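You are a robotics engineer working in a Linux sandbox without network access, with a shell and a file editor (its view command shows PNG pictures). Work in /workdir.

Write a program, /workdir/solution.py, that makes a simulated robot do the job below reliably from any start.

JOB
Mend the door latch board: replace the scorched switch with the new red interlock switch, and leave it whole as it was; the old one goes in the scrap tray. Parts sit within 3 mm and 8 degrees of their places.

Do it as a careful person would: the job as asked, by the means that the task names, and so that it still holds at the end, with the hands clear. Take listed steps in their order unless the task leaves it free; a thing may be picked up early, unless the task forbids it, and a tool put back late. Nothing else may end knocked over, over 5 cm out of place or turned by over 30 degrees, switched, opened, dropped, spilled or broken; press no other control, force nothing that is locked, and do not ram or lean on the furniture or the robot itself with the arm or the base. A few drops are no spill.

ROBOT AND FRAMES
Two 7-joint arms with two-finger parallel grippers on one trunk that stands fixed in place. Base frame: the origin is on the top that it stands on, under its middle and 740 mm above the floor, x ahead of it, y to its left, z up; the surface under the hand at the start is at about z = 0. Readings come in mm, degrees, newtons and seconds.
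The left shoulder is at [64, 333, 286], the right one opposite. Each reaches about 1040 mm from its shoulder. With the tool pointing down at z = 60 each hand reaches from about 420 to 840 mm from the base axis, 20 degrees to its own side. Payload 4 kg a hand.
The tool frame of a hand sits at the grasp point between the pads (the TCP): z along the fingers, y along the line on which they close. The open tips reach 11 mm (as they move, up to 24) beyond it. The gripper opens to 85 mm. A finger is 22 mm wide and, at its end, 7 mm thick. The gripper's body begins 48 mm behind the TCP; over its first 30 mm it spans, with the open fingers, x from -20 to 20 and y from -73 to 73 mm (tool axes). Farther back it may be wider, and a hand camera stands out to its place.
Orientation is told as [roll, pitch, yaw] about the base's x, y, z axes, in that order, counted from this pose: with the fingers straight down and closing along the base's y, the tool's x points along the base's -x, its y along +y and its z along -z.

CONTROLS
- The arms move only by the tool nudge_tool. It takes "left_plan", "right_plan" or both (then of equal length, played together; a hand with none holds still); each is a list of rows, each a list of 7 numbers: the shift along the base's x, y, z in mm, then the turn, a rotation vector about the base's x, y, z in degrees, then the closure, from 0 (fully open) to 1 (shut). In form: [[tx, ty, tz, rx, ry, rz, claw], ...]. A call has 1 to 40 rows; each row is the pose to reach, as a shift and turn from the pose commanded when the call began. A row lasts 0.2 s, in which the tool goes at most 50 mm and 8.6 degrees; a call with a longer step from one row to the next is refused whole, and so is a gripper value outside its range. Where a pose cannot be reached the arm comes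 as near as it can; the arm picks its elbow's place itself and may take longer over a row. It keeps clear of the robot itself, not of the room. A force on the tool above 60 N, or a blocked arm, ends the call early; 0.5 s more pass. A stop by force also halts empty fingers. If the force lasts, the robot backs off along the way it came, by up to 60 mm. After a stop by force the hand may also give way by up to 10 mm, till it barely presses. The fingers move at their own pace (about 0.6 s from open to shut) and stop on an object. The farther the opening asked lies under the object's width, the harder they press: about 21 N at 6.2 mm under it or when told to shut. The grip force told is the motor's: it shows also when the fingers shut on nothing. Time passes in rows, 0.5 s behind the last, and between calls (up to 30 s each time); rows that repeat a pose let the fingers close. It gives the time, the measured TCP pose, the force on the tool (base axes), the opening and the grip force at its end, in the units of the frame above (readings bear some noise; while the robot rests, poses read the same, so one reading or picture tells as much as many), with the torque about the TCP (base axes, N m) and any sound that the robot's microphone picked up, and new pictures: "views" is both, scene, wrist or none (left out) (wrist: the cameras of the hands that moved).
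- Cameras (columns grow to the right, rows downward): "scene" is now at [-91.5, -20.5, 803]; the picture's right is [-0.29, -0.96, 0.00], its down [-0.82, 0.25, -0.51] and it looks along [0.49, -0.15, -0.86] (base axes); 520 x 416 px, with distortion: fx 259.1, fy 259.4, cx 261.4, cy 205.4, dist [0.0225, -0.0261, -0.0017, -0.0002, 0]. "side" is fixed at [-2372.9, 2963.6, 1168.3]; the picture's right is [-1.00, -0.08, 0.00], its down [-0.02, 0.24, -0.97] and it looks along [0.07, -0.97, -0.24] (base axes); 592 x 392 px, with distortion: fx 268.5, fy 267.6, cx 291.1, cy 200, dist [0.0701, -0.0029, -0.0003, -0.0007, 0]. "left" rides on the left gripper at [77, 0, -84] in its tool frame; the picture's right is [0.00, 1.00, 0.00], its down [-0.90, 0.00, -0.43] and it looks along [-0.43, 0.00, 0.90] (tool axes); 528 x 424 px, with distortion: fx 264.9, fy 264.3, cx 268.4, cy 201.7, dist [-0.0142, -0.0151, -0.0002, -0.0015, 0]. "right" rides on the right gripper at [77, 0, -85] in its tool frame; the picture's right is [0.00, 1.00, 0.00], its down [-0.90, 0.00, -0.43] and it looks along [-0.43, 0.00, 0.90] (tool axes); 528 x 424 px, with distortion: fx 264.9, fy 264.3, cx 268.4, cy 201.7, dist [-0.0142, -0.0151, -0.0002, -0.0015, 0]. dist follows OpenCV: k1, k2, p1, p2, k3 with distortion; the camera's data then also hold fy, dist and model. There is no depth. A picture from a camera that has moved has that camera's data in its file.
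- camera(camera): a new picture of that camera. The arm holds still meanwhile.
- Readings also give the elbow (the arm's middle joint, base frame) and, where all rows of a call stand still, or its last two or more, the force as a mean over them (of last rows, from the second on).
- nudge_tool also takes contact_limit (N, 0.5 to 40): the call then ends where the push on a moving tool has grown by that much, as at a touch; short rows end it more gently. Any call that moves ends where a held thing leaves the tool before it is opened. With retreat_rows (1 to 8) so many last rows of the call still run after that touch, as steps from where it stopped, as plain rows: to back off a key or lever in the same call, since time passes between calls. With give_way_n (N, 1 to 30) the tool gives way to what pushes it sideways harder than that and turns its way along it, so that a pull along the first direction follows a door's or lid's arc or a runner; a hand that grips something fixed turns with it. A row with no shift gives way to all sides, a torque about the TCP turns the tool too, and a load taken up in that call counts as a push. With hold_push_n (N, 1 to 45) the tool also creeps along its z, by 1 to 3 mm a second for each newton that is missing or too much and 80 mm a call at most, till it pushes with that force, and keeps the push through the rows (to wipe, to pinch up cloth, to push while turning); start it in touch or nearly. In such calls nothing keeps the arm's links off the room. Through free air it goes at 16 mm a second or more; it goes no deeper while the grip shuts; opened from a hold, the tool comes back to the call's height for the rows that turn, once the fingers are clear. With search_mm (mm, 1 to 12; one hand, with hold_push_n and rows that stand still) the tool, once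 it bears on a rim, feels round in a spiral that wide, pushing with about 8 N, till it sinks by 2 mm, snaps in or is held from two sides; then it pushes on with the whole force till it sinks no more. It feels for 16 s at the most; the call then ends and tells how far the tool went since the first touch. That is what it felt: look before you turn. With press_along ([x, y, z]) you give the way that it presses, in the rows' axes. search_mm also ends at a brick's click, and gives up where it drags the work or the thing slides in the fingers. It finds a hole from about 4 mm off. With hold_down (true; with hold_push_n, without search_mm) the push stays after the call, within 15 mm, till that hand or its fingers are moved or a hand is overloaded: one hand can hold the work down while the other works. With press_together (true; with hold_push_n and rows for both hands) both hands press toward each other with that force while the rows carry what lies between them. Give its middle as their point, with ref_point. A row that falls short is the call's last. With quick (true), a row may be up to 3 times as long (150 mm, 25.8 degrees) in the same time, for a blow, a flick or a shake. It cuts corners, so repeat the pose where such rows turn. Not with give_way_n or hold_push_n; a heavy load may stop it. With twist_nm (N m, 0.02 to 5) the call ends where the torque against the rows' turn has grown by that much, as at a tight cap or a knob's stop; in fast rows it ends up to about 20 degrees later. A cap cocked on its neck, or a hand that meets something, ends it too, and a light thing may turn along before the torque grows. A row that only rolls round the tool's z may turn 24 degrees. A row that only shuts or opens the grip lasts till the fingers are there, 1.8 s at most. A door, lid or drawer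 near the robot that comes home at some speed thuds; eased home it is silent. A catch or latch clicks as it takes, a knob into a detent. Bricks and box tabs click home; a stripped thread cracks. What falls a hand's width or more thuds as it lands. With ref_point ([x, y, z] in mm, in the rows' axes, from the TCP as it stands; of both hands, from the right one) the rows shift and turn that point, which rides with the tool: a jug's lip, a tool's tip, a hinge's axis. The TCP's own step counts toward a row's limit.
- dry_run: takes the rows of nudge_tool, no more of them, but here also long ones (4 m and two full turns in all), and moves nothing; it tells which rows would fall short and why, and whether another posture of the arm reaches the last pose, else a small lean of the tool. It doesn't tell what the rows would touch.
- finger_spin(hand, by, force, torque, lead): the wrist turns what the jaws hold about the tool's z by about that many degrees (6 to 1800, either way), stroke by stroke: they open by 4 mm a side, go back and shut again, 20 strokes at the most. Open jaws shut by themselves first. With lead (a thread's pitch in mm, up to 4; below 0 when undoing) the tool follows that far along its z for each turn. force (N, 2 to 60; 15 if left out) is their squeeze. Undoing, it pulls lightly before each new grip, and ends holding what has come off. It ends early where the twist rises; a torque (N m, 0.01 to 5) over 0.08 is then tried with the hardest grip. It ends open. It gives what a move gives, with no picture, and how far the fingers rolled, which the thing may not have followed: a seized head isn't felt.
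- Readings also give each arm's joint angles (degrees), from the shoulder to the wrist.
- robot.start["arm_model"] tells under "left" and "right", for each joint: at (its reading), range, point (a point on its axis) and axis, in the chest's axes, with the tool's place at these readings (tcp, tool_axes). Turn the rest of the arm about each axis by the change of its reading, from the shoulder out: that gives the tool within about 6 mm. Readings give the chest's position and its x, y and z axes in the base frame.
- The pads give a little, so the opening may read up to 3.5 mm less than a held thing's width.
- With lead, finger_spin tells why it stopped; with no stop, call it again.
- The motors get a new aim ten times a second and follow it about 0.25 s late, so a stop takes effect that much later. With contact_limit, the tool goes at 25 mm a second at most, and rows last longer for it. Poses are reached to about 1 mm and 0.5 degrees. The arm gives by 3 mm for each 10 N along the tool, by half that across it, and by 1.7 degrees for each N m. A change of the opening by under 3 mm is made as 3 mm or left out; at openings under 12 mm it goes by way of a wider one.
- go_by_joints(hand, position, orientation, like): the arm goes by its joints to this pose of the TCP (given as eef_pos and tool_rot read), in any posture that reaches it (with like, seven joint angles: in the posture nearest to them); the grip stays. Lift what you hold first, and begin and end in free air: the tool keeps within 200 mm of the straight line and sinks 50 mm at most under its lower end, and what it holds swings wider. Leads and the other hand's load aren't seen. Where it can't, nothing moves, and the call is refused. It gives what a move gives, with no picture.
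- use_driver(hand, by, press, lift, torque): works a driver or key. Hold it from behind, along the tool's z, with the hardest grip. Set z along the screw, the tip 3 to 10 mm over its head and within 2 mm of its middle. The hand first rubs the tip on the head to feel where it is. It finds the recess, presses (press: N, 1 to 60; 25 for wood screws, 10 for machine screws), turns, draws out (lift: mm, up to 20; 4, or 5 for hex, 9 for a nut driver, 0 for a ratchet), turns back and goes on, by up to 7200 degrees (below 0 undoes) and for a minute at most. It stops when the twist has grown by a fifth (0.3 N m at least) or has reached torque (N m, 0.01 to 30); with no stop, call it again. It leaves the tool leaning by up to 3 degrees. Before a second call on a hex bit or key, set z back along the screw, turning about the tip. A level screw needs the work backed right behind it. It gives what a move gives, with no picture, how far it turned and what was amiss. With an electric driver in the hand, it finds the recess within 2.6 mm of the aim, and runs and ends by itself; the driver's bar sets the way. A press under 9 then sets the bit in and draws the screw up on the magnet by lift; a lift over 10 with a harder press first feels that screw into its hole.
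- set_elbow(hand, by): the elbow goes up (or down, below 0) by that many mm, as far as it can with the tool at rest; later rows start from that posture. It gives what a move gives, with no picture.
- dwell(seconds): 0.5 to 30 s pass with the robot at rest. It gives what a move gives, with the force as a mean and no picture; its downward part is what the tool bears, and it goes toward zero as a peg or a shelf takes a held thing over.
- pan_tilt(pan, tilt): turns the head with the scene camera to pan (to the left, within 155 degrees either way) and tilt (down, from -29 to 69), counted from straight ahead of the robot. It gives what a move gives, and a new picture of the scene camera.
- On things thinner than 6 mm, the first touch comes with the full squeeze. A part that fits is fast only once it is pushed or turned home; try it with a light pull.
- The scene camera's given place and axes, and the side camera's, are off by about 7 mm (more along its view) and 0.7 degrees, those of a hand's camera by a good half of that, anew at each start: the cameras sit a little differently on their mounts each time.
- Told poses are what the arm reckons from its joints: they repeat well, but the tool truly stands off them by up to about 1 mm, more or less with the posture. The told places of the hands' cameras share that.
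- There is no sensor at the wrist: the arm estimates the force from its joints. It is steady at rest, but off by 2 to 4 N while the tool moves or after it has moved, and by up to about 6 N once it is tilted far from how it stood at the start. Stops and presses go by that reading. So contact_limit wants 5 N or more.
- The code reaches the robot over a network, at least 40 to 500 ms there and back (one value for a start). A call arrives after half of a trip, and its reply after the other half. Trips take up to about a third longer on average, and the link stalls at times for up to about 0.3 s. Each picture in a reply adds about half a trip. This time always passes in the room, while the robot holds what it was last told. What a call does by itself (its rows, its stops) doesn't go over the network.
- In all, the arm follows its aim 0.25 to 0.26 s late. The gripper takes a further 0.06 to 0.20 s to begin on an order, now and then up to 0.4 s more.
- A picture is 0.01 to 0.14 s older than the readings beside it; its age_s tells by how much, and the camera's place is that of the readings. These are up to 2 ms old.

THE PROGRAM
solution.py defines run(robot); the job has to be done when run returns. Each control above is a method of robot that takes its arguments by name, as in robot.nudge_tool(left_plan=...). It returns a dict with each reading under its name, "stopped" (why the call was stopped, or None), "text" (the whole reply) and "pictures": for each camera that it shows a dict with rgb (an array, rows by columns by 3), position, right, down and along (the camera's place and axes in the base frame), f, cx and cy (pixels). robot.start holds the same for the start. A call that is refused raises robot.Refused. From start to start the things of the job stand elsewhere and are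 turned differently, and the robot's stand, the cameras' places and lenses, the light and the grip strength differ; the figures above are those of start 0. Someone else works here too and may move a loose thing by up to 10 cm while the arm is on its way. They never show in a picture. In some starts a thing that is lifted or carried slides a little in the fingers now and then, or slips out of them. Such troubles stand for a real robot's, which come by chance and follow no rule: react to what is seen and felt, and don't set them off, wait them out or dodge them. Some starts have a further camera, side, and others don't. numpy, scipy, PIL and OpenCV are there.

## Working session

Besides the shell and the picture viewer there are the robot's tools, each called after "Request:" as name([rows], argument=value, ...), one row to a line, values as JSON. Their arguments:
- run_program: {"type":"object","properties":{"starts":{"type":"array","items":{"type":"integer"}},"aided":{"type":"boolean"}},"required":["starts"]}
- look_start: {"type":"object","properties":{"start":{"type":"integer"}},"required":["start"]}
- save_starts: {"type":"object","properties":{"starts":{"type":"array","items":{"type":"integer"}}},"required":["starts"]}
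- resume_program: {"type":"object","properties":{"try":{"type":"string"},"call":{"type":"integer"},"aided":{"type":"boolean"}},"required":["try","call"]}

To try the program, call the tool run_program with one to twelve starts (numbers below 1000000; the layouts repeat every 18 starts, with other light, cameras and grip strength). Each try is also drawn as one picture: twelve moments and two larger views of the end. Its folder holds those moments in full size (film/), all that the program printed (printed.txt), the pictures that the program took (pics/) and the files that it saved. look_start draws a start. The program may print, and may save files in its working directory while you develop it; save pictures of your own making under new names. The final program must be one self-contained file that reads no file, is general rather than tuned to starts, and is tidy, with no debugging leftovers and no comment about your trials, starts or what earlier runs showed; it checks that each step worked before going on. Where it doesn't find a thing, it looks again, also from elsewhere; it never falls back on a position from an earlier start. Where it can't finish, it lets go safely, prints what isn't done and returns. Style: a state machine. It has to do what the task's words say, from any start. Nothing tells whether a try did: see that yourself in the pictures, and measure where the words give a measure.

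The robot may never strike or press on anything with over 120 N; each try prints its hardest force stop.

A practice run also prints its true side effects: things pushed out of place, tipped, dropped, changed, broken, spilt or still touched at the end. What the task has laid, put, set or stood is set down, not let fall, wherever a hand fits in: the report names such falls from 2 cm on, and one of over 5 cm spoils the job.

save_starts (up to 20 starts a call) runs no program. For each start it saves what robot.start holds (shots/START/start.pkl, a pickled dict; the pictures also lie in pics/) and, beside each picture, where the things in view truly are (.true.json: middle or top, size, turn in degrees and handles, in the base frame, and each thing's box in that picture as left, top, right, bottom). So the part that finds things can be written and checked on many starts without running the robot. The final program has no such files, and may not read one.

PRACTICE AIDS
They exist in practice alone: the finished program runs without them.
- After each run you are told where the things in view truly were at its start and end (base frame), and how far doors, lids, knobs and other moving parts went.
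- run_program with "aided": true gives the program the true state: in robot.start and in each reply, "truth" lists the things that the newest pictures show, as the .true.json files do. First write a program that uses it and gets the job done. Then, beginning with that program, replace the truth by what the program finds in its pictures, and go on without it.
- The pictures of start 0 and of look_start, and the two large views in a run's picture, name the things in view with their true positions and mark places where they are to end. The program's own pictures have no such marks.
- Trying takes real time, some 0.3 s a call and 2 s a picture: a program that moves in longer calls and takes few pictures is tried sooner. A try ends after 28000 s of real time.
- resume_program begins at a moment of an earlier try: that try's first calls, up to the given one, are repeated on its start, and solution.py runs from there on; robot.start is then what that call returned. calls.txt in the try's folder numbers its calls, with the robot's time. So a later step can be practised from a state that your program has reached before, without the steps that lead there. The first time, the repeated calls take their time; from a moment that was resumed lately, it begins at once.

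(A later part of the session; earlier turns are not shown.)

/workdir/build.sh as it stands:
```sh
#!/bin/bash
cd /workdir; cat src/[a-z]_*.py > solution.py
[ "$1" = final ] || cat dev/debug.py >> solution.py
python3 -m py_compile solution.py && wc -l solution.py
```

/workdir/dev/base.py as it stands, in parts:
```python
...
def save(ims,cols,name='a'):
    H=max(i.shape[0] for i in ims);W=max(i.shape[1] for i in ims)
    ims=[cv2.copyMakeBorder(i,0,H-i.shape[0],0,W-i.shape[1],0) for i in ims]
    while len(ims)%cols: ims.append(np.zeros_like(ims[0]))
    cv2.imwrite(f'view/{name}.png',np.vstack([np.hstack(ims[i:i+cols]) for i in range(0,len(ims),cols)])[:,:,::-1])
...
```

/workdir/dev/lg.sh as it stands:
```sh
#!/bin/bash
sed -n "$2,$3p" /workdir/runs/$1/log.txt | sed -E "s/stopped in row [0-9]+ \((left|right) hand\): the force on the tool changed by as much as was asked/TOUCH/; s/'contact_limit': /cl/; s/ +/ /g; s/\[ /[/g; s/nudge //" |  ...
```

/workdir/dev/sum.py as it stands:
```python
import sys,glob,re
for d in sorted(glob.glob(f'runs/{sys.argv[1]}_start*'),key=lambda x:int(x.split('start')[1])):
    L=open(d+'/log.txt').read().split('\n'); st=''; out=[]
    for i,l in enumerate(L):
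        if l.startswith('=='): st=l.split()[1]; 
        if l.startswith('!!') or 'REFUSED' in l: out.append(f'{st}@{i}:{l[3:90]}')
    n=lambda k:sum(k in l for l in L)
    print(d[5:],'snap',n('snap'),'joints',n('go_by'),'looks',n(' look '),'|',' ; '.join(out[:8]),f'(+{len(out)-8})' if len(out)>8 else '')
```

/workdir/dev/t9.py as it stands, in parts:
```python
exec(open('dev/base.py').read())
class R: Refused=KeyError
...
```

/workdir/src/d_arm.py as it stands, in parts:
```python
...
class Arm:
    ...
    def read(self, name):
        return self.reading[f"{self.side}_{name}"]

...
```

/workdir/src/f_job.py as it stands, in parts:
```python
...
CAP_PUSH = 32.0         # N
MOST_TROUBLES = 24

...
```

Request:
run_program(starts=[7,8,9,10,11,12,13,14,15,16,17])

```text
start 7: the program ran to its end; ended at 377 s after 260 calls; force stops 0; side effects: none; picture: runs/014_start7/film.png
truly, at the start (base frame, mm): latch board middle [365.0, -272.0, 24.0], turned -56.0 degrees; grey monitor switch middle [347.0, -237.0, 24.0], turned -56.0 degrees; red interlock switch middle [180.0, -230.0, 5.0], turned -8.0 degrees; blue sensing switch middle [392.0, -303.0, 24.0], turned -56.0 degrees; keeper bar middle [365.0, -272.0, 34.0], turned -56.0 degrees; retainer cap middle [327.0, -216.0, 47.0], turned -56.0 degrees; retainer cap middle [404.0, -328.0, 47.0], turned -56.0 degrees; scorched switch middle [369.0, -270.0, 24.0], turned -56.0 degrees; scrap top [511.0, -387.0, 4.0], turned -45.0 degrees; leaflet middle [481.0, -50.0, 133.0], turned -57.0 degrees; scrap tray middle [511.0, -387.0, 12.0], turned -45.0 degrees
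truly, at the end (base frame, mm): latch board middle [365.0, -272.0, 24.0], turned -56.0 degrees; grey monitor switch middle [347.0, -237.0, 24.0], turned -56.0 degrees; red interlock switch middle [180.0, -230.0, 5.0], turned -8.0 degrees; blue sensing switch middle [392.0, -303.0, 24.0], turned -56.0 degrees; keeper bar middle [365.0, -272.0, 34.0], turned -56.0 degrees; retainer cap middle [287.0, -155.0, 8.0], turned -59.0 degrees; retainer cap middle [284.0, -347.0, 8.0], turned -59.0 degrees; scorched switch middle [369.0, -270.0, 24.0], turned -56.0 degrees; scrap top [511.0, -387.0, 4.0], turned -45.0 degrees; scrap tray middle [511.0, -387.0, 12.0], turned -45.0 degrees; leaflet middle [481.0, -50.0, 133.0], turned -57.0 degrees
REMOVE_BAR: the keeper bar slipped out of the fingers
SCRAP_OLD: the fingers met something above the scorched switch
SCRAP_OLD: the fingers met something above the scorched switch
SCRAP_OLD: the fingers met something above the scorched switch
SCRAP_OLD: the fingers met something above the scorched switch
SCRAP_OLD: the fingers met something above the scorched switch
SCRAP_OLD: the fingers met something above the scorched switch
SCRAP_OLD: the fingers met something above the scorched switch
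SCRAP_OLD: the fingers met something above the scorched switch
SCRAP_OLD: the fingers met something above the scorched switch
SCRAP_OLD: the fingers met something above the scorched switch
SCRAP_OLD: the fingers met something above the scorched switch
SCRAP_OLD: the fingers met something above the scorched switch
SCRAP_OLD: the fingers met something above the scorched switch
SCRAP_OLD: the fingers met something above the scorched switch
SCRAP_OLD: the fingers met something above the scorched switch
SCRAP_OLD: the fingers met something above the scorched switch
SCRAP_OLD: the fingers met something above the scorched switch
SCRAP_OLD: the fingers met something above the scorched switch
SCRAP_OLD: the fingers met something above the scorched switch
SCRAP_OLD: the fingers met something above the scorched switch
SCRAP_OLD: the fingers met something above the scorched switch
SCRAP_OLD: the fingers met something above the scorched switch
SCRAP_OLD: the fingers met something above the scorched switch
Not done: the retainer cap is not on the board; the retainer cap is not on the board; the keeper bar is not on the board; the red interlock switch is not on the board; the scorched switch is not in the scrap tray

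start 8: the program ran to its end; ended at 308 s after 160 calls; force stops 0; side effects: none; picture: runs/014_start8/film.png
truly, at the start (base frame, mm): latch board middle [230.0, -23.0, 24.0], turned -76.0 degrees; grey monitor switch middle [225.0, 16.0, 24.0], turned -76.0 degrees; red interlock switch middle [256.0, 206.0, 5.0], turned 81.0 degrees; blue sensing switch middle [243.0, -62.0, 24.0], turned -76.0 degrees; keeper bar middle [230.0, -23.0, 34.0], turned -76.0 degrees; retainer cap middle [214.0, 44.0, 47.0], turned -76.0 degrees; retainer cap middle [246.0, -89.0, 47.0], turned -76.0 degrees; scorched switch middle [234.0, -23.0, 24.0], turned -76.0 degrees; scrap top [287.0, -235.0, 4.0], turned -90.0 degrees; leaflet middle [523.0, 63.0, 133.0], turned -86.0 degrees; scrap tray middle [287.0, -235.0, 12.0], turned -90.0 degrees
truly, at the end (base frame, mm): latch board middle [230.0, -23.0, 24.0], turned -76.0 degrees; grey monitor switch middle [225.0, 16.0, 24.0], turned -76.0 degrees; red interlock switch middle [234.0, -23.0, 24.0], turned -77.0 degrees; blue sensing switch middle [243.0, -62.0, 24.0], turned -76.0 degrees; keeper bar middle [230.0, -23.0, 34.0], turned -77.0 degrees; retainer cap middle [214.0, 44.0, 47.0], turned -77.0 degrees; retainer cap middle [246.0, -89.0, 47.0], turned -137.0 degrees; scorched switch middle [289.0, -238.0, 9.0], turned -90.0 degrees; scrap top [287.0, -235.0, 4.0], turned -90.0 degrees; scrap tray middle [287.0, -235.0, 12.0], turned -90.0 degrees; leaflet middle [523.0, 63.0, 133.0], turned -86.0 degrees
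The latch board is mended.

start 9: the program ran to its end; ended at 272 s after 163 calls; force stops 0; side effects: none; picture: runs/014_start9/film.png
truly, at the start (base frame, mm): latch board middle [232.0, 191.0, 24.0], turned -52.0 degrees; grey monitor switch middle [212.0, 224.0, 24.0], turned -52.0 degrees; red interlock switch middle [65.0, 176.0, 5.0], turned -77.0 degrees; blue sensing switch middle [260.0, 160.0, 24.0], turned -52.0 degrees; keeper bar middle [232.0, 190.0, 34.0], turned -52.0 degrees; retainer cap middle [190.0, 244.0, 47.0], turned -52.0 degrees; retainer cap middle [273.0, 137.0, 47.0], turned -52.0 degrees; scorched switch middle [236.0, 192.0, 24.0], turned -52.0 degrees; scrap top [187.0, -35.0, 4.0], turned -90.0 degrees; leaflet middle [491.0, 239.0, 133.0], turned -94.0 degrees; scrap tray middle [187.0, -35.0, 12.0], turned -90.0 degrees
truly, at the end (base frame, mm): latch board middle [232.0, 191.0, 24.0], turned -53.0 degrees; grey monitor switch middle [212.0, 224.0, 24.0], turned -53.0 degrees; red interlock switch middle [236.0, 192.0, 24.0], turned -51.0 degrees; blue sensing switch middle [260.0, 160.0, 24.0], turned -52.0 degrees; keeper bar middle [232.0, 191.0, 34.0], turned -53.0 degrees; retainer cap middle [190.0, 245.0, 47.0], turned -53.0 degrees; retainer cap middle [273.0, 137.0, 47.0], turned 158.0 degrees; scorched switch middle [195.0, -33.0, 9.0], turned -60.0 degrees; scrap top [187.0, -35.0, 4.0], turned -90.0 degrees; scrap tray middle [187.0, -35.0, 12.0], turned -90.0 degrees; leaflet middle [491.0, 239.0, 133.0], turned -94.0 degrees
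The latch board is mended.

start 10: the program ran to its end; ended at 270 s after 163 calls; force stops 0; side effects: none; picture: runs/014_start10/film.png
truly, at the start (base frame, mm): latch board middle [176.0, 13.0, 24.0], turned -56.0 degrees; red interlock switch middle [286.0, 343.0, 5.0], turned 18.0 degrees; keeper bar middle [176.0, 13.0, 34.0], turned -56.0 degrees; retainer cap middle [138.0, 69.0, 47.0], turned -56.0 degrees; retainer cap middle [214.0, -43.0, 47.0], turned -56.0 degrees; scrap top [287.0, -185.0, 4.0], turned -90.0 degrees; leaflet middle [497.0, 194.0, 133.0], turned -105.0 degrees; scrap tray middle [287.0, -185.0, 12.0], turned -90.0 degrees
truly, at the end (base frame, mm): latch board middle [176.0, 13.0, 24.0], turned -56.0 degrees; grey monitor switch middle [157.0, 48.0, 24.0], turned -56.0 degrees; red interlock switch middle [180.0, 15.0, 24.0], turned -56.0 degrees; blue sensing switch middle [202.0, -19.0, 24.0], turned -56.0 degrees; keeper bar middle [175.0, 14.0, 34.0], turned -56.0 degrees; retainer cap middle [138.0, 69.0, 47.0], turned 154.0 degrees; retainer cap middle [214.0, -43.0, 47.0], turned -55.0 degrees; scorched switch middle [293.0, -184.0, 9.0], turned -59.0 degrees; scrap top [287.0, -185.0, 4.0], turned -90.0 degrees; scrap tray middle [287.0, -185.0, 12.0], turned -90.0 degrees; leaflet middle [497.0, 194.0, 133.0], turned -105.0 degrees
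The latch board is mended.

start 11: the program ran to its end; ended at 252 s after 159 calls; force stops 0; side effects: none; picture: runs/014_start11/film.png
truly, at the start (base frame, mm): latch board middle [280.0, 114.0, 24.0], turned -93.0 degrees; grey monitor switch middle [286.0, 152.0, 24.0], turned -93.0 degrees; red interlock switch middle [176.0, -156.0, 5.0], turned 117.0 degrees; blue sensing switch middle [283.0, 72.0, 24.0], turned -93.0 degrees; keeper bar middle [280.0, 114.0, 34.0], turned -93.0 degrees; retainer cap middle [284.0, 181.0, 47.0], turned -93.0 degrees; retainer cap middle [277.0, 46.0, 47.0], turned -93.0 degrees; scorched switch middle [285.0, 112.0, 24.0], turned -93.0 degrees; scrap top [287.0, -235.0, 4.0], turned -90.0 degrees; leaflet middle [571.0, -21.0, 133.0], turned -93.0 degrees; scrap tray middle [287.0, -235.0, 12.0], turned -90.0 degrees
truly, at the end (base frame, mm): latch board middle [280.0, 113.0, 24.0], turned -93.0 degrees; grey monitor switch middle [286.0, 152.0, 24.0], turned -93.0 degrees; red interlock switch middle [284.0, 112.0, 24.0], turned -92.0 degrees; blue sensing switch middle [283.0, 72.0, 24.0], turned -93.0 degrees; keeper bar middle [281.0, 113.0, 34.0], turned -93.0 degrees; retainer cap middle [284.0, 181.0, 47.0], turned -92.0 degrees; retainer cap middle [277.0, 46.0, 47.0], turned 57.0 degrees; scorched switch middle [294.0, -239.0, 9.0], turned -90.0 degrees; scrap top [287.0, -235.0, 4.0], turned -90.0 degrees; leaflet middle [571.0, -21.0, 133.0], turned -93.0 degrees; scrap tray middle [287.0, -235.0, 12.0], turned -90.0 degrees
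The latch board is mended.

start 12: the program ran to its end; ended at 321 s after 158 calls; force stops 0; side effects: none; picture: runs/014_start12/film.png
truly, at the start (base frame, mm): latch board middle [185.0, 98.0, 24.0], turned -131.0 degrees; red interlock switch middle [230.0, -58.0, 5.0], turned -152.0 degrees; leaflet middle [497.0, 130.0, 133.0], turned -87.0 degrees; scrap tray middle [237.0, -185.0, 12.0], turned -90.0 degrees
truly, at the end (base frame, mm): latch board middle [185.0, 98.0, 24.0], turned -131.0 degrees; grey monitor switch middle [214.0, 124.0, 24.0], turned -131.0 degrees; red interlock switch middle [187.0, 95.0, 24.0], turned -131.0 degrees; blue sensing switch middle [161.0, 64.0, 24.0], turned -131.0 degrees; keeper bar middle [185.0, 99.0, 34.0], turned -131.0 degrees; retainer cap middle [230.0, 149.0, 47.0], turned -11.0 degrees; retainer cap middle [140.0, 47.0, 47.0], turned 136.0 degrees; scrap tray middle [237.0, -185.0, 12.0], turned -90.0 degrees; leaflet middle [497.0, 130.0, 133.0], turned -87.0 degrees
The latch board is mended.

start 13: the program ran to its end; ended at 297 s after 163 calls; force stops 0; side effects: none; picture: runs/014_start13/film.png
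truly, at the start (base frame, mm): latch board middle [28.0, 164.0, 24.0], turned -49.0 degrees; red interlock switch middle [187.0, 351.0, 5.0], turned -26.0 degrees; keeper bar middle [28.0, 164.0, 34.0], turned -49.0 degrees; retainer cap middle [-17.0, 215.0, 47.0], turned -49.0 degrees; retainer cap middle [72.0, 112.0, 47.0], turned -49.0 degrees; scrap top [238.0, 36.0, 4.0], turned -23.0 degrees; leaflet middle [487.0, 220.0, 133.0], turned -97.0 degrees; scrap tray middle [238.0, 36.0, 12.0], turned -23.0 degrees
truly, at the end (base frame, mm): latch board middle [28.0, 164.0, 24.0], turned -49.0 degrees; grey monitor switch middle [6.0, 196.0, 24.0], turned -49.0 degrees; red interlock switch middle [32.0, 166.0, 24.0], turned -49.0 degrees; blue sensing switch middle [58.0, 135.0, 24.0], turned -49.0 degrees; keeper bar middle [28.0, 164.0, 34.0], turned -49.0 degrees; retainer cap middle [-17.0, 215.0, 47.0], turned -79.0 degrees; retainer cap middle [72.0, 112.0, 47.0], turned -139.0 degrees; scorched switch middle [243.0, 35.0, 9.0], turned -53.0 degrees; scrap top [238.0, 36.0, 4.0], turned -23.0 degrees; scrap tray middle [238.0, 36.0, 12.0], turned -23.0 degrees; leaflet middle [487.0, 220.0, 133.0], turned -97.0 degrees
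The latch board is mended.

start 14: the program ran to its end; ended at 357 s after 188 calls; force stops 0; side effects: none; picture: runs/014_start14/film.png
truly, at the start (base frame, mm): latch board middle [246.0, -21.0, 24.0], turned -92.0 degrees; grey monitor switch middle [251.0, 18.0, 24.0], turned -92.0 degrees; blue sensing switch middle [249.0, -62.0, 24.0], turned -92.0 degrees; scorched switch middle [250.0, -22.0, 24.0], turned -92.0 degrees; scrap top [287.0, -235.0, 4.0], turned -90.0 degrees; leaflet middle [470.0, 78.0, 133.0], turned -80.0 degrees; scrap tray middle [287.0, -235.0, 12.0], turned -90.0 degrees
truly, at the end (base frame, mm): latch board middle [246.0, -21.0, 24.0], turned -92.0 degrees; grey monitor switch middle [251.0, 18.0, 24.0], turned -92.0 degrees; red interlock switch middle [250.0, -22.0, 24.0], turned -92.0 degrees; blue sensing switch middle [249.0, -62.0, 24.0], turned -92.0 degrees; keeper bar middle [246.0, -20.0, 34.0], turned -92.0 degrees; retainer cap middle [248.0, 47.0, 47.0], turned -122.0 degrees; retainer cap middle [243.0, -89.0, 47.0], turned -62.0 degrees; scorched switch middle [290.0, -237.0, 9.0], turned -90.0 degrees; scrap top [287.0, -235.0, 4.0], turned -90.0 degrees; scrap tray middle [287.0, -235.0, 12.0], turned -90.0 degrees; leaflet middle [470.0, 78.0, 133.0], turned -80.0 degrees
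FIT_BAR: the keeper bar is not where it was
The latch board is mended.

start 15: the program ran to its end; ended at 374 s after 191 calls; force stops 0; side effects: none; picture: runs/014_start15/film.png
truly, at the start (base frame, mm): latch board middle [227.0, -3.0, 24.0], turned -83.0 degrees; grey monitor switch middle [227.0, 36.0, 24.0], turned -83.0 degrees; red interlock switch middle [201.0, 232.0, 5.0], turned -25.0 degrees; blue sensing switch middle [236.0, -43.0, 24.0], turned -83.0 degrees; keeper bar middle [227.0, -3.0, 34.0], turned -83.0 degrees; retainer cap middle [220.0, 65.0, 47.0], turned -83.0 degrees; retainer cap middle [235.0, -70.0, 47.0], turned -83.0 degrees; scorched switch middle [232.0, -3.0, 24.0], turned -83.0 degrees; scrap top [237.0, -185.0, 4.0], turned -90.0 degrees; leaflet middle [486.0, -3.0, 133.0], turned -89.0 degrees; scrap tray middle [237.0, -185.0, 12.0], turned -90.0 degrees
truly, at the end (base frame, mm): latch board middle [227.0, -3.0, 24.0], turned -84.0 degrees; grey monitor switch middle [227.0, 36.0, 24.0], turned -84.0 degrees; red interlock switch middle [232.0, -3.0, 24.0], turned -82.0 degrees; blue sensing switch middle [236.0, -43.0, 24.0], turned -84.0 degrees; keeper bar middle [228.0, -3.0, 34.0], turned 96.0 degrees; retainer cap middle [220.0, 65.0, 47.0], turned -83.0 degrees; retainer cap middle [235.0, -70.0, 47.0], turned -113.0 degrees; scorched switch middle [240.0, -186.0, 9.0], turned -90.0 degrees; scrap top [237.0, -185.0, 4.0], turned -90.0 degrees; scrap tray middle [237.0, -185.0, 12.0], turned -90.0 degrees; leaflet middle [486.0, -3.0, 133.0], turned -89.0 degrees
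FIT_BAR: the keeper bar slipped out of the fingers
The latch board is mended.

start 16: the program ran to its end; ended at 286 s after 165 calls; force stops 0; side effects: none; picture: runs/014_start16/film.png
truly, at the start (base frame, mm): latch board middle [222.0, 47.0, 24.0], turned -16.0 degrees; blue sensing switch middle [263.0, 39.0, 24.0], turned -16.0 degrees; keeper bar middle [222.0, 47.0, 34.0], turned -16.0 degrees; retainer cap middle [288.0, 28.0, 47.0], turned -16.0 degrees; leaflet middle [475.0, 138.0, 133.0], turned -79.0 degrees; scrap tray middle [237.0, -185.0, 12.0], turned -90.0 degrees
truly, at the end (base frame, mm): latch board middle [222.0, 47.0, 24.0], turned -16.0 degrees; grey monitor switch middle [186.0, 61.0, 24.0], turned -16.0 degrees; red interlock switch middle [225.0, 50.0, 24.0], turned -16.0 degrees; blue sensing switch middle [263.0, 40.0, 24.0], turned -16.0 degrees; keeper bar middle [223.0, 47.0, 34.0], turned -16.0 degrees; retainer cap middle [157.0, 65.0, 47.0], turned -15.0 degrees; retainer cap middle [288.0, 28.0, 47.0], turned 75.0 degrees; scorched switch middle [242.0, -184.0, 9.0], turned -30.0 degrees; scrap top [237.0, -185.0, 4.0], turned -90.0 degrees; leaflet middle [475.0, 138.0, 133.0], turned -79.0 degrees; scrap tray middle [237.0, -185.0, 12.0], turned -90.0 degrees
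The latch board is mended.

start 17: the program ran to its end; ended at 266 s after 158 calls; force stops 0; side effects: none; picture: runs/014_start17/film.png
truly, at the start (base frame, mm): latch board middle [219.0, 16.0, 24.0], turned -68.0 degrees; red interlock switch middle [248.0, 183.0, 5.0], turned 78.0 degrees; keeper bar middle [219.0, 16.0, 34.0], turned -68.0 degrees; retainer cap middle [194.0, 79.0, 47.0], turned -68.0 degrees; retainer cap middle [245.0, -47.0, 47.0], turned -68.0 degrees; scrap top [237.0, -185.0, 4.0], turned -90.0 degrees; leaflet middle [516.0, -16.0, 133.0], turned -84.0 degrees; scrap tray middle [237.0, -185.0, 12.0], turned -90.0 degrees
truly, at the end (base frame, mm): latch board middle [219.0, 16.0, 24.0], turned -68.0 degrees; grey monitor switch middle [209.0, 53.0, 24.0], turned -68.0 degrees; red interlock switch middle [223.0, 16.0, 24.0], turned -67.0 degrees; blue sensing switch middle [239.0, -21.0, 24.0], turned -68.0 degrees; keeper bar middle [219.0, 15.0, 34.0], turned -68.0 degrees; retainer cap middle [194.0, 79.0, 47.0], turned -68.0 degrees; retainer cap middle [245.0, -47.0, 47.0], turned -128.0 degrees; scorched switch middle [240.0, -185.0, 9.0], turned -60.0 degrees; scrap top [237.0, -185.0, 4.0], turned -90.0 degrees; scrap tray middle [237.0, -185.0, 12.0], turned -90.0 degrees; leaflet middle [516.0, -16.0, 133.0], turned -84.0 degrees
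The latch board is mended.
```

```bash
cd /workdir && python3 dev/sum.py 014 | cut -c1-260; n=$(grep -n slipped runs/014_start7/log.txt | head -1 | cut -d: -f1); dev/lg.sh 014_start7 $((n-14)) $((n+16)); echo; n=$(grep -n slipped runs/014_start15/log.txt | head -1 | cut -d: -f1); dev/lg.sh 014_start15 $((n-16)) $((n+30))
```

```text
014_start7 snap 0 joints 6 looks 69 | remove_bar@90:the keeper bar slipped out of the fingers ; scrap_old@125:the fingers met something above the scorched switch ; scrap_old@138:the fingers met something above the scorched switch ; scrap_old@151:the fingers me
014_start8 snap 2 joints 3 looks 44 |  
014_start9 snap 2 joints 6 looks 44 |  
014_start10 snap 2 joints 5 looks 45 |  
014_start11 snap 2 joints 3 looks 44 |  
014_start12 snap 2 joints 3 looks 44 |  
014_start13 snap 2 joints 3 looks 46 |  
014_start14 snap 2 joints 11 looks 51 | fit_bar@173:the keeper bar is not where it was 
014_start15 snap 2 joints 11 looks 51 | fit_bar@181:the keeper bar slipped out of the fingers 
014_start16 snap 2 joints 7 looks 44 |  
014_start17 snap 2 joints 3 looks 44 |  
 #51 l n=8 d=[0. 0. 71.] -> [283.8 -343.5 100.8] [0.1 12.2 89.9] F=[-0.8 0.6 0.1] o=29.9 
 look v016 left [283.8 -343.5 100.8] y89.9 t12.2
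 fit ['CAP'] [283.65 -347.05 0. ] y90.1 t-0.0 d=[0.12 0.85 0. ] dy=0.00 sup=0.87
== remove_bar t=105.5 cpu=13
 #53 l n=5 d=[81.9 71.5 -0.2] -> [365. -271.9 99.8] [0.2 -0.1 124. ] F=[0.3 -1.9 0.3] o=29.9 
 #54 l n=4 d=[0. 0. 0.] -> [365.3 -271.6 99.9] [0.1 -0.2 124. ] F=[0.1 0.4 -0.7] o=27.3 
 look v017 left [365.3 -271.6 99.9] y124.0 t-0.2
 fit ['BOARD'] [361.3 -274.35 0. ] y-55.9 t-0.0 d=[-0.51 -0.13 0. ] dy=0.03 sup=0.96
 #56 l n=1 d=[-0.3 -0.1 -26.4] -> [364.7 -272.1 73.1] [0.1 -0.3 124. ] F=[-1.1 0.2 -0.7] o=27.3 
 look v018 left [364.7 -272.1 73.1] y124.0 t-0.3
 fit ['BOARD'] [361.51 -274.32 0. ] y-55.9 t-0.0 d=[0.21 0.03 0. ] dy=-0.01 sup=0.96
 #58 l n=6 d=[0.3 0.1 -17.9] {cl7.0} -> [365.4 -271.4 55.3] [0.1 -0.3 124. ] F=[-0.7 2. -0.1] o=27.3 
 #59 l n=4 d=[0. 0. 0.] -> [365.8 -271.8 56. ] [0. 0.1 124. ] F=[-1.2 1. 1.5] o=16.1 
 #60 l n=13 d=[0. 0. 24.7] {cl35.0} -> [365.5 -271.7 75.7] [0. 0. 124.] F=[-0.6 -1.9 -0.6] o=0.0 stopped in row 11 (left hand): the held thing left the tool; the commanded pose is now the me
!! the keeper bar slipped out of the fingers
== recover t=119.1 cpu=14
 #61 l n=4 d=[0. 0. 0.] -> [365.5 -271.8 76.1] [0. 0.1 124. ] F=[-0.6 -2.1 -0.2] o=29.9 
 #62 l n=3 d=[0. 0. 24.2] -> [365.4 -270.8 99.8] [0. 0.1 124. ] F=[-0.3 0.2 -0.9] o=29.9 
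== search t=122.5 cpu=14
 #63 l n=18 d=[-30.6 59.1 130.1] -> [334.9 -212.5 230.1] [0.1 -0.2 -108.1] F=[-0.3 -0.6 -1.4] o=29.9 
 look v019 left [334.9 -212.5 230.1] y-108.1 t-0.2
 spot ['BAR'] 0.83 [406.91 -259.66 0. ] y123.0 t-0.0
== scrap_old t=127.0 cpu=15
 #65 l n=12 d=[-20.9 364.6 170. ] -> [314. 152.3 400.3] [0.1 0. -125.1] F=[2.1 0.2 0.7] o=29.9 
 #66 go_by l n=1 d=[0 0 0] -> [426.3 72.4 804.8] [72. 0.2 -125.2] F=[1.5 0.4 -1.4] o=29.9 
 #67 go_by l n=1 d=[0 0 0] -> [125.7 282.5 1224.9] [145. 0.2 -124.3] F=[1.7 0.1 1.4] o=29.9 
 #68 go_by r n=1 d=[0 0 0] -> [425.7 -71.9 803.7] [-72.1 1.9 125.8] F=[0.2 0.4 2.5] o=85.3 
 #69 go_by r n=1 d=[0 0 0] -> [315.2 -149.4 424.6] [-0.2 -0.1 128.1] F=[1.3 0.6 1.7] o=85.3 
 #70 r n=10 d=[86.7 -110.3 -294.6] -> [402.4 -260. 129.5] [0.3 0.2 55.2] F=[2.1 0.2 1. ] o=85.3 
 look v020 right [402.4 -260. 129.5] y55.2 t0.2
 #72 r n=13 d=[-83.6 -15.3 0.2] -> [319. -274.6 130.8] [0.3 0.1 145.7] F=[1.5 0.9 -1.1] o=85.3 

 #116 r n=9 d=[82.3 -150. 299.9] -> [314. -152.6 399.6] [-0.3 0. -177.3] F=[-0.7 -0.6 -1. ] o=28.1 
 #117 go_by r n=1 d=[0 0 0] -> [425.9 -72.5 804.4] [-59.2 52.5 150.2] F=[0.1 -0.7 0.2] o=28.1 
 #118 go_by r n=1 d=[0 0 0] -> [124.7 -282.7 1224.3] [-158.9 29. 73.3] F=[2.7 1.6 2.6] o=28.1 
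 #119 go_by l n=1 d=[0 0 0] -> [426.2 71.9 803.1] [-72. -1. 54.5] F=[0.6 -3.5 -0.9] o=28.1 
 #120 go_by l n=1 d=[0 0 0] -> [315.7 149.2 424.4] [-0.1 0.2 53.8] F=[0.7 0.1 -0.3] o=28.1 
 #121 l n=20 d=[3.5 -429.9 -309. ] -> [319.4 -281.1 116. ] [-0.2 -0.2 -157.7] F=[0.1 -1. 0.4] o=28.1 
 #122 l n=1 d=[-10.7 -23.1 -15.6] -> [308.4 -303.6 100.5] [0.1 0.1 -150.5] F=[0.6 0.5 -1.1] o=28.1 
 look v034 left [308.4 -303.6 100.5] y-150.5 t0.1
 fit ['BAR'] [308.47 -304.38 0. ] y29.9 t-0.0 d=[-0.08 -0.38 0. ] dy=0.19 sup=0.84
 #124 l n=2 d=[-0. -0.5 -56. ] -> [308.5 -304.2 44.2] [0. -0.1 -150. ] F=[0.6 -1.2 -1. ] o=28.1 
 look v035 left [308.5 -304.2 44.2] y-150.0 t-0.1
 fit ['BAR'] [308.78 -304.08 0. ] y29.9 t-0.0 d=[0.31 0.3 0. ] dy=-0.01 sup=0.78
 #126 l n=7 d=[0.3 0.2 -18. ] {cl7.0} -> [308.6 -304.2 25.8] [0. 0. -150.] F=[-1. 0.2 1. ] o=28.1 
 #127 l n=4 d=[0. 0. 0.] -> [308.7 -304.3 26.1] [0.1 0. -150. ] F=[-1.2 -0.3 1.5] o=15.9 
 #128 l n=4 d=[0. 0. 6.] {cl35.0} -> [308.5 -303.6 31.9] [0. 0. -150.] F=[0. 0. -0.7] o=15.9 
 #129 l n=7 d=[0. 0. 67.8] -> [309. -303.9 94.7] [0.1 0. -150. ] F=[-2.7 -1.8 -0.6] o=0.0 stopped in row 7 (left hand): the held thing left the tool; the commanded pose is now the measured o
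!! the keeper bar slipped out of the fingers
== recover t=266.8 cpu=18
 #130 l n=4 d=[0. 0. 0.] -> [309.1 -303.8 94.8] [0. 0. -150.] F=[-2.6 -1.9 -0.4] o=30.0 
 #131 l n=1 d=[0. 0. 5.3] -> [309. -303.9 100.5] [0.1 0. -150. ] F=[-1.8 -1.9 -1.3] o=30.0 
== search t=269.6 cpu=18
 #132 l n=5 d=[-26.6 68. 129.8] -> [282.6 -236.1 229.4] [0.1 0.3 -113.7] F=[-0.4 -2. 0.6] o=30.0 
 look v036 left [282.6 -236.1 229.4] y-113.7 t0.3
 spot ['BAR'] 1.00 [291.08 -277.68 0. ] y30.0 t-0.0
== fit_bar t=272.3 cpu=19
 #134 l n=5 d=[8.6 -41.8 -129.8] -> [290.9 -277.5 100.5] [0.2 -0.1 -150. ] F=[-0.8 -1.3 0.9] o=30.0 
 #135 l n=4 d=[0. 0. 0.] -> [290.9 -277.6 100.2] [0.1 -0.1 -150. ] F=[-0.9 -1.4 0.9] o=26.7 
 look v037 left [290.9 -277.6 100.2] y-150.0 t-0.1
 fit ['BAR'] [292.38 -276.76 0. ] y-150.1 t-0.0 d=[1.3 0.93 0. ] dy=-0.10 sup=0.74
 #137 l n=2 d=[1.4 0.9 -56. ] -> [292.7 -276.5 44.6] [-0.1 -0.1 -149.9] F=[1.7 -1.8 0. ] o=26.7 
 look v038 left [292.7 -276.5 44.6] y-149.9 t-0.1
 fit ['BAR'] [293.14 -276.25 0. ] y-150.0 t-0.0 d=[0.76 0.51 0. ] dy=0.12 sup=0.74
 #139 l n=7 d=[0.7 0.4 -18.1] {cl7.0} -> [292.9 -276.4 25.6] [-0.1 0. -149.9] F=[-0.4 -2.2 1.4] o=26.7 
 #140 l n=4 d=[0. 0. 0.] -> [292.9 -276.4 25.7] [-0.1 -0.1 -149.9] F=[0.5 -2.1 1.9] o=15.9 
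 #141 l n=4 d=[0. 0. 6.] {cl35.0} -> [293.7 -276.2 32.2] [-0.1 0. -149.9] F=[-0.5 -3. -0.6] o=15.9 
 #142 l n=7 d=[0. 0. 68.] -> [293.5 -276.1 100.2] [-0.1 0. -150. ] F=[-0.5 -2.6 -0.9] o=15.9 
 #143 l n=16 d=[-66.9 272.7 -0.1] -> [226.7 -3.1 99.9] [-0.1 -0.1 96.8] F=[-0.7 -1.3 -0.6] o=15.9 
 look v039 left [226.7 -3.1 99.9] y96.8 t-0.1
 fit ['BOARD'] [222.49 -4.21 0. ] y-83.5 t-0.0 d=[0.58 0.12 0. ] dy=-0.07 sup=1.00
 fit ['BAR'] [226.35 -4.55 74.18] y96.7 t-0.6 d=[-0.39 -1.17 -0.02] dy=-0.01 sup=0.90
 #145 l n=8 d=[0.8 1.4 -23.3] {cl7.0} -> [227.3 -1.8 76.5] [0. 0.4 96.3] F=[0.4 0.6 0.2] o=15.9 
 look v040 left [227.3 -1.8 76.5] y96.3 t0.4
 fit ['BAR'] [227.43 -2.69 51.5 ] y96.3 t0.3 d=[0.51 0.79 0.71] dy=0.05 sup=0.90
 fit ['BOARD'] [222.63 -4.31 0. ] y-83.5 t-0.0 d=[0.15 -0.1 0. ] dy=-0.00 sup=1.00
 #147 l n=1 d=[-0.3 -1.1 0. ] -> [226.4 -3.5 76.6] [-0.1 -0.1 96.3] F=[1. 1.2 -0.6] o=15.9 
 #148 l n=28 d=[0.2 0.1 -27.4] {cl7.0} -> [227.5 -3.2 55.5] [-0.1 0. 96.4] F=[-2.5 0.2 0.1] o=15.9 TOUCH; the commanded pose now lies on the row's line, as far along as the tool got 
 #149 l n=4 d=[0. 0. 0.] -> [227.5 -3.2 55.4] [-0.1 0. 96.4] F=[-2.7 0.4 0.2] o=28.1 
```

```bash
cd /workdir && cat > dev/vv.py <<'EOF'
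import sys
exec(open('dev/base.py').read())
run=sys.argv[1]; scale=float(sys.argv[2]); cols=int(sys.argv[3]); ims=[]
for a in sys.argv[4:]:
    n,*c=a.split(':'); r=run
    if '/' in n: r,n=n.split('/')
    d=pickle.load(open(f'runs/{r}/v{int(n):03d}.pkl','rb')); im=d['pic']['rgb']
    if c: x0,y0,x1,y1=map(int,c[0].split(',')); im=im[y0:y1,x0:x1]
    im=cv2.resize(im,None,fx=scale,fy=scale,interpolation=cv2.INTER_CUBIC).copy(); cv2.putText(im,a.split(':')[0],(4,16),0,.5,(255,0,255),1); ims.append(im)
save(ims,cols)
EOF
python3 dev/vv.py 014_start15 1 3 34 35 36 37 38 40; grep -n "left the tool" -r runs/014_start15/calls.txt | head -3; sed -n 129,131p runs/014_start15/calls.txt | cut -c1-400
```

```text
129 266.8 s nudge_tool
130 268.6 s nudge_tool
131 269.6 s nudge_tool
```

View /workdir/view/a.png

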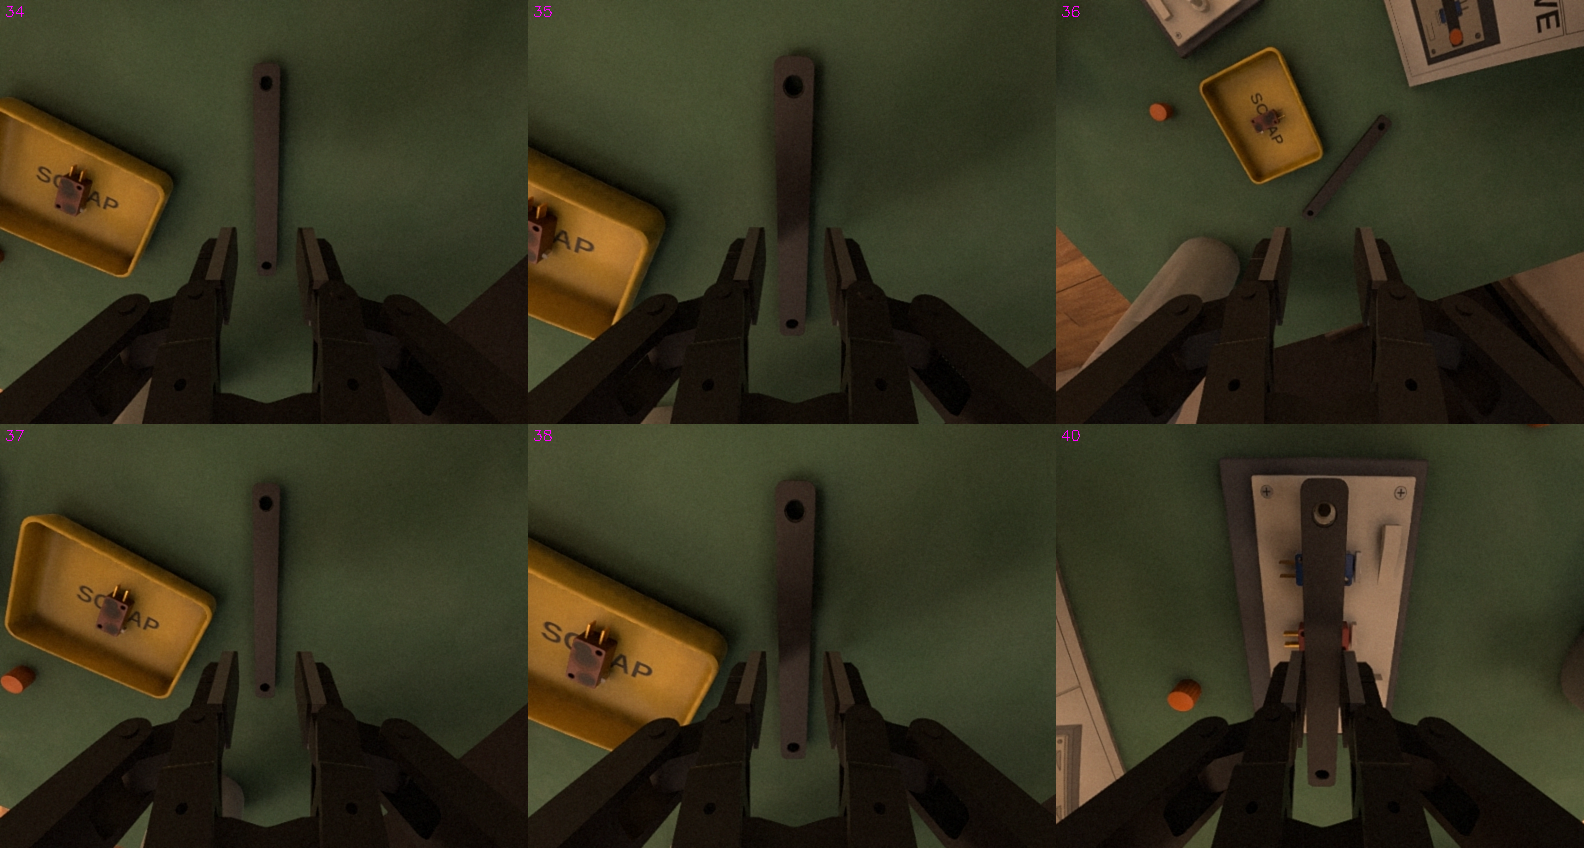

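```bash
cd /workdir && sed -i 's/^MOST_TROUBLES = 24/MOST_TROUBLES = 4/' src/f_job.py && ./build.sh
```

```text
1459 solution.py
```

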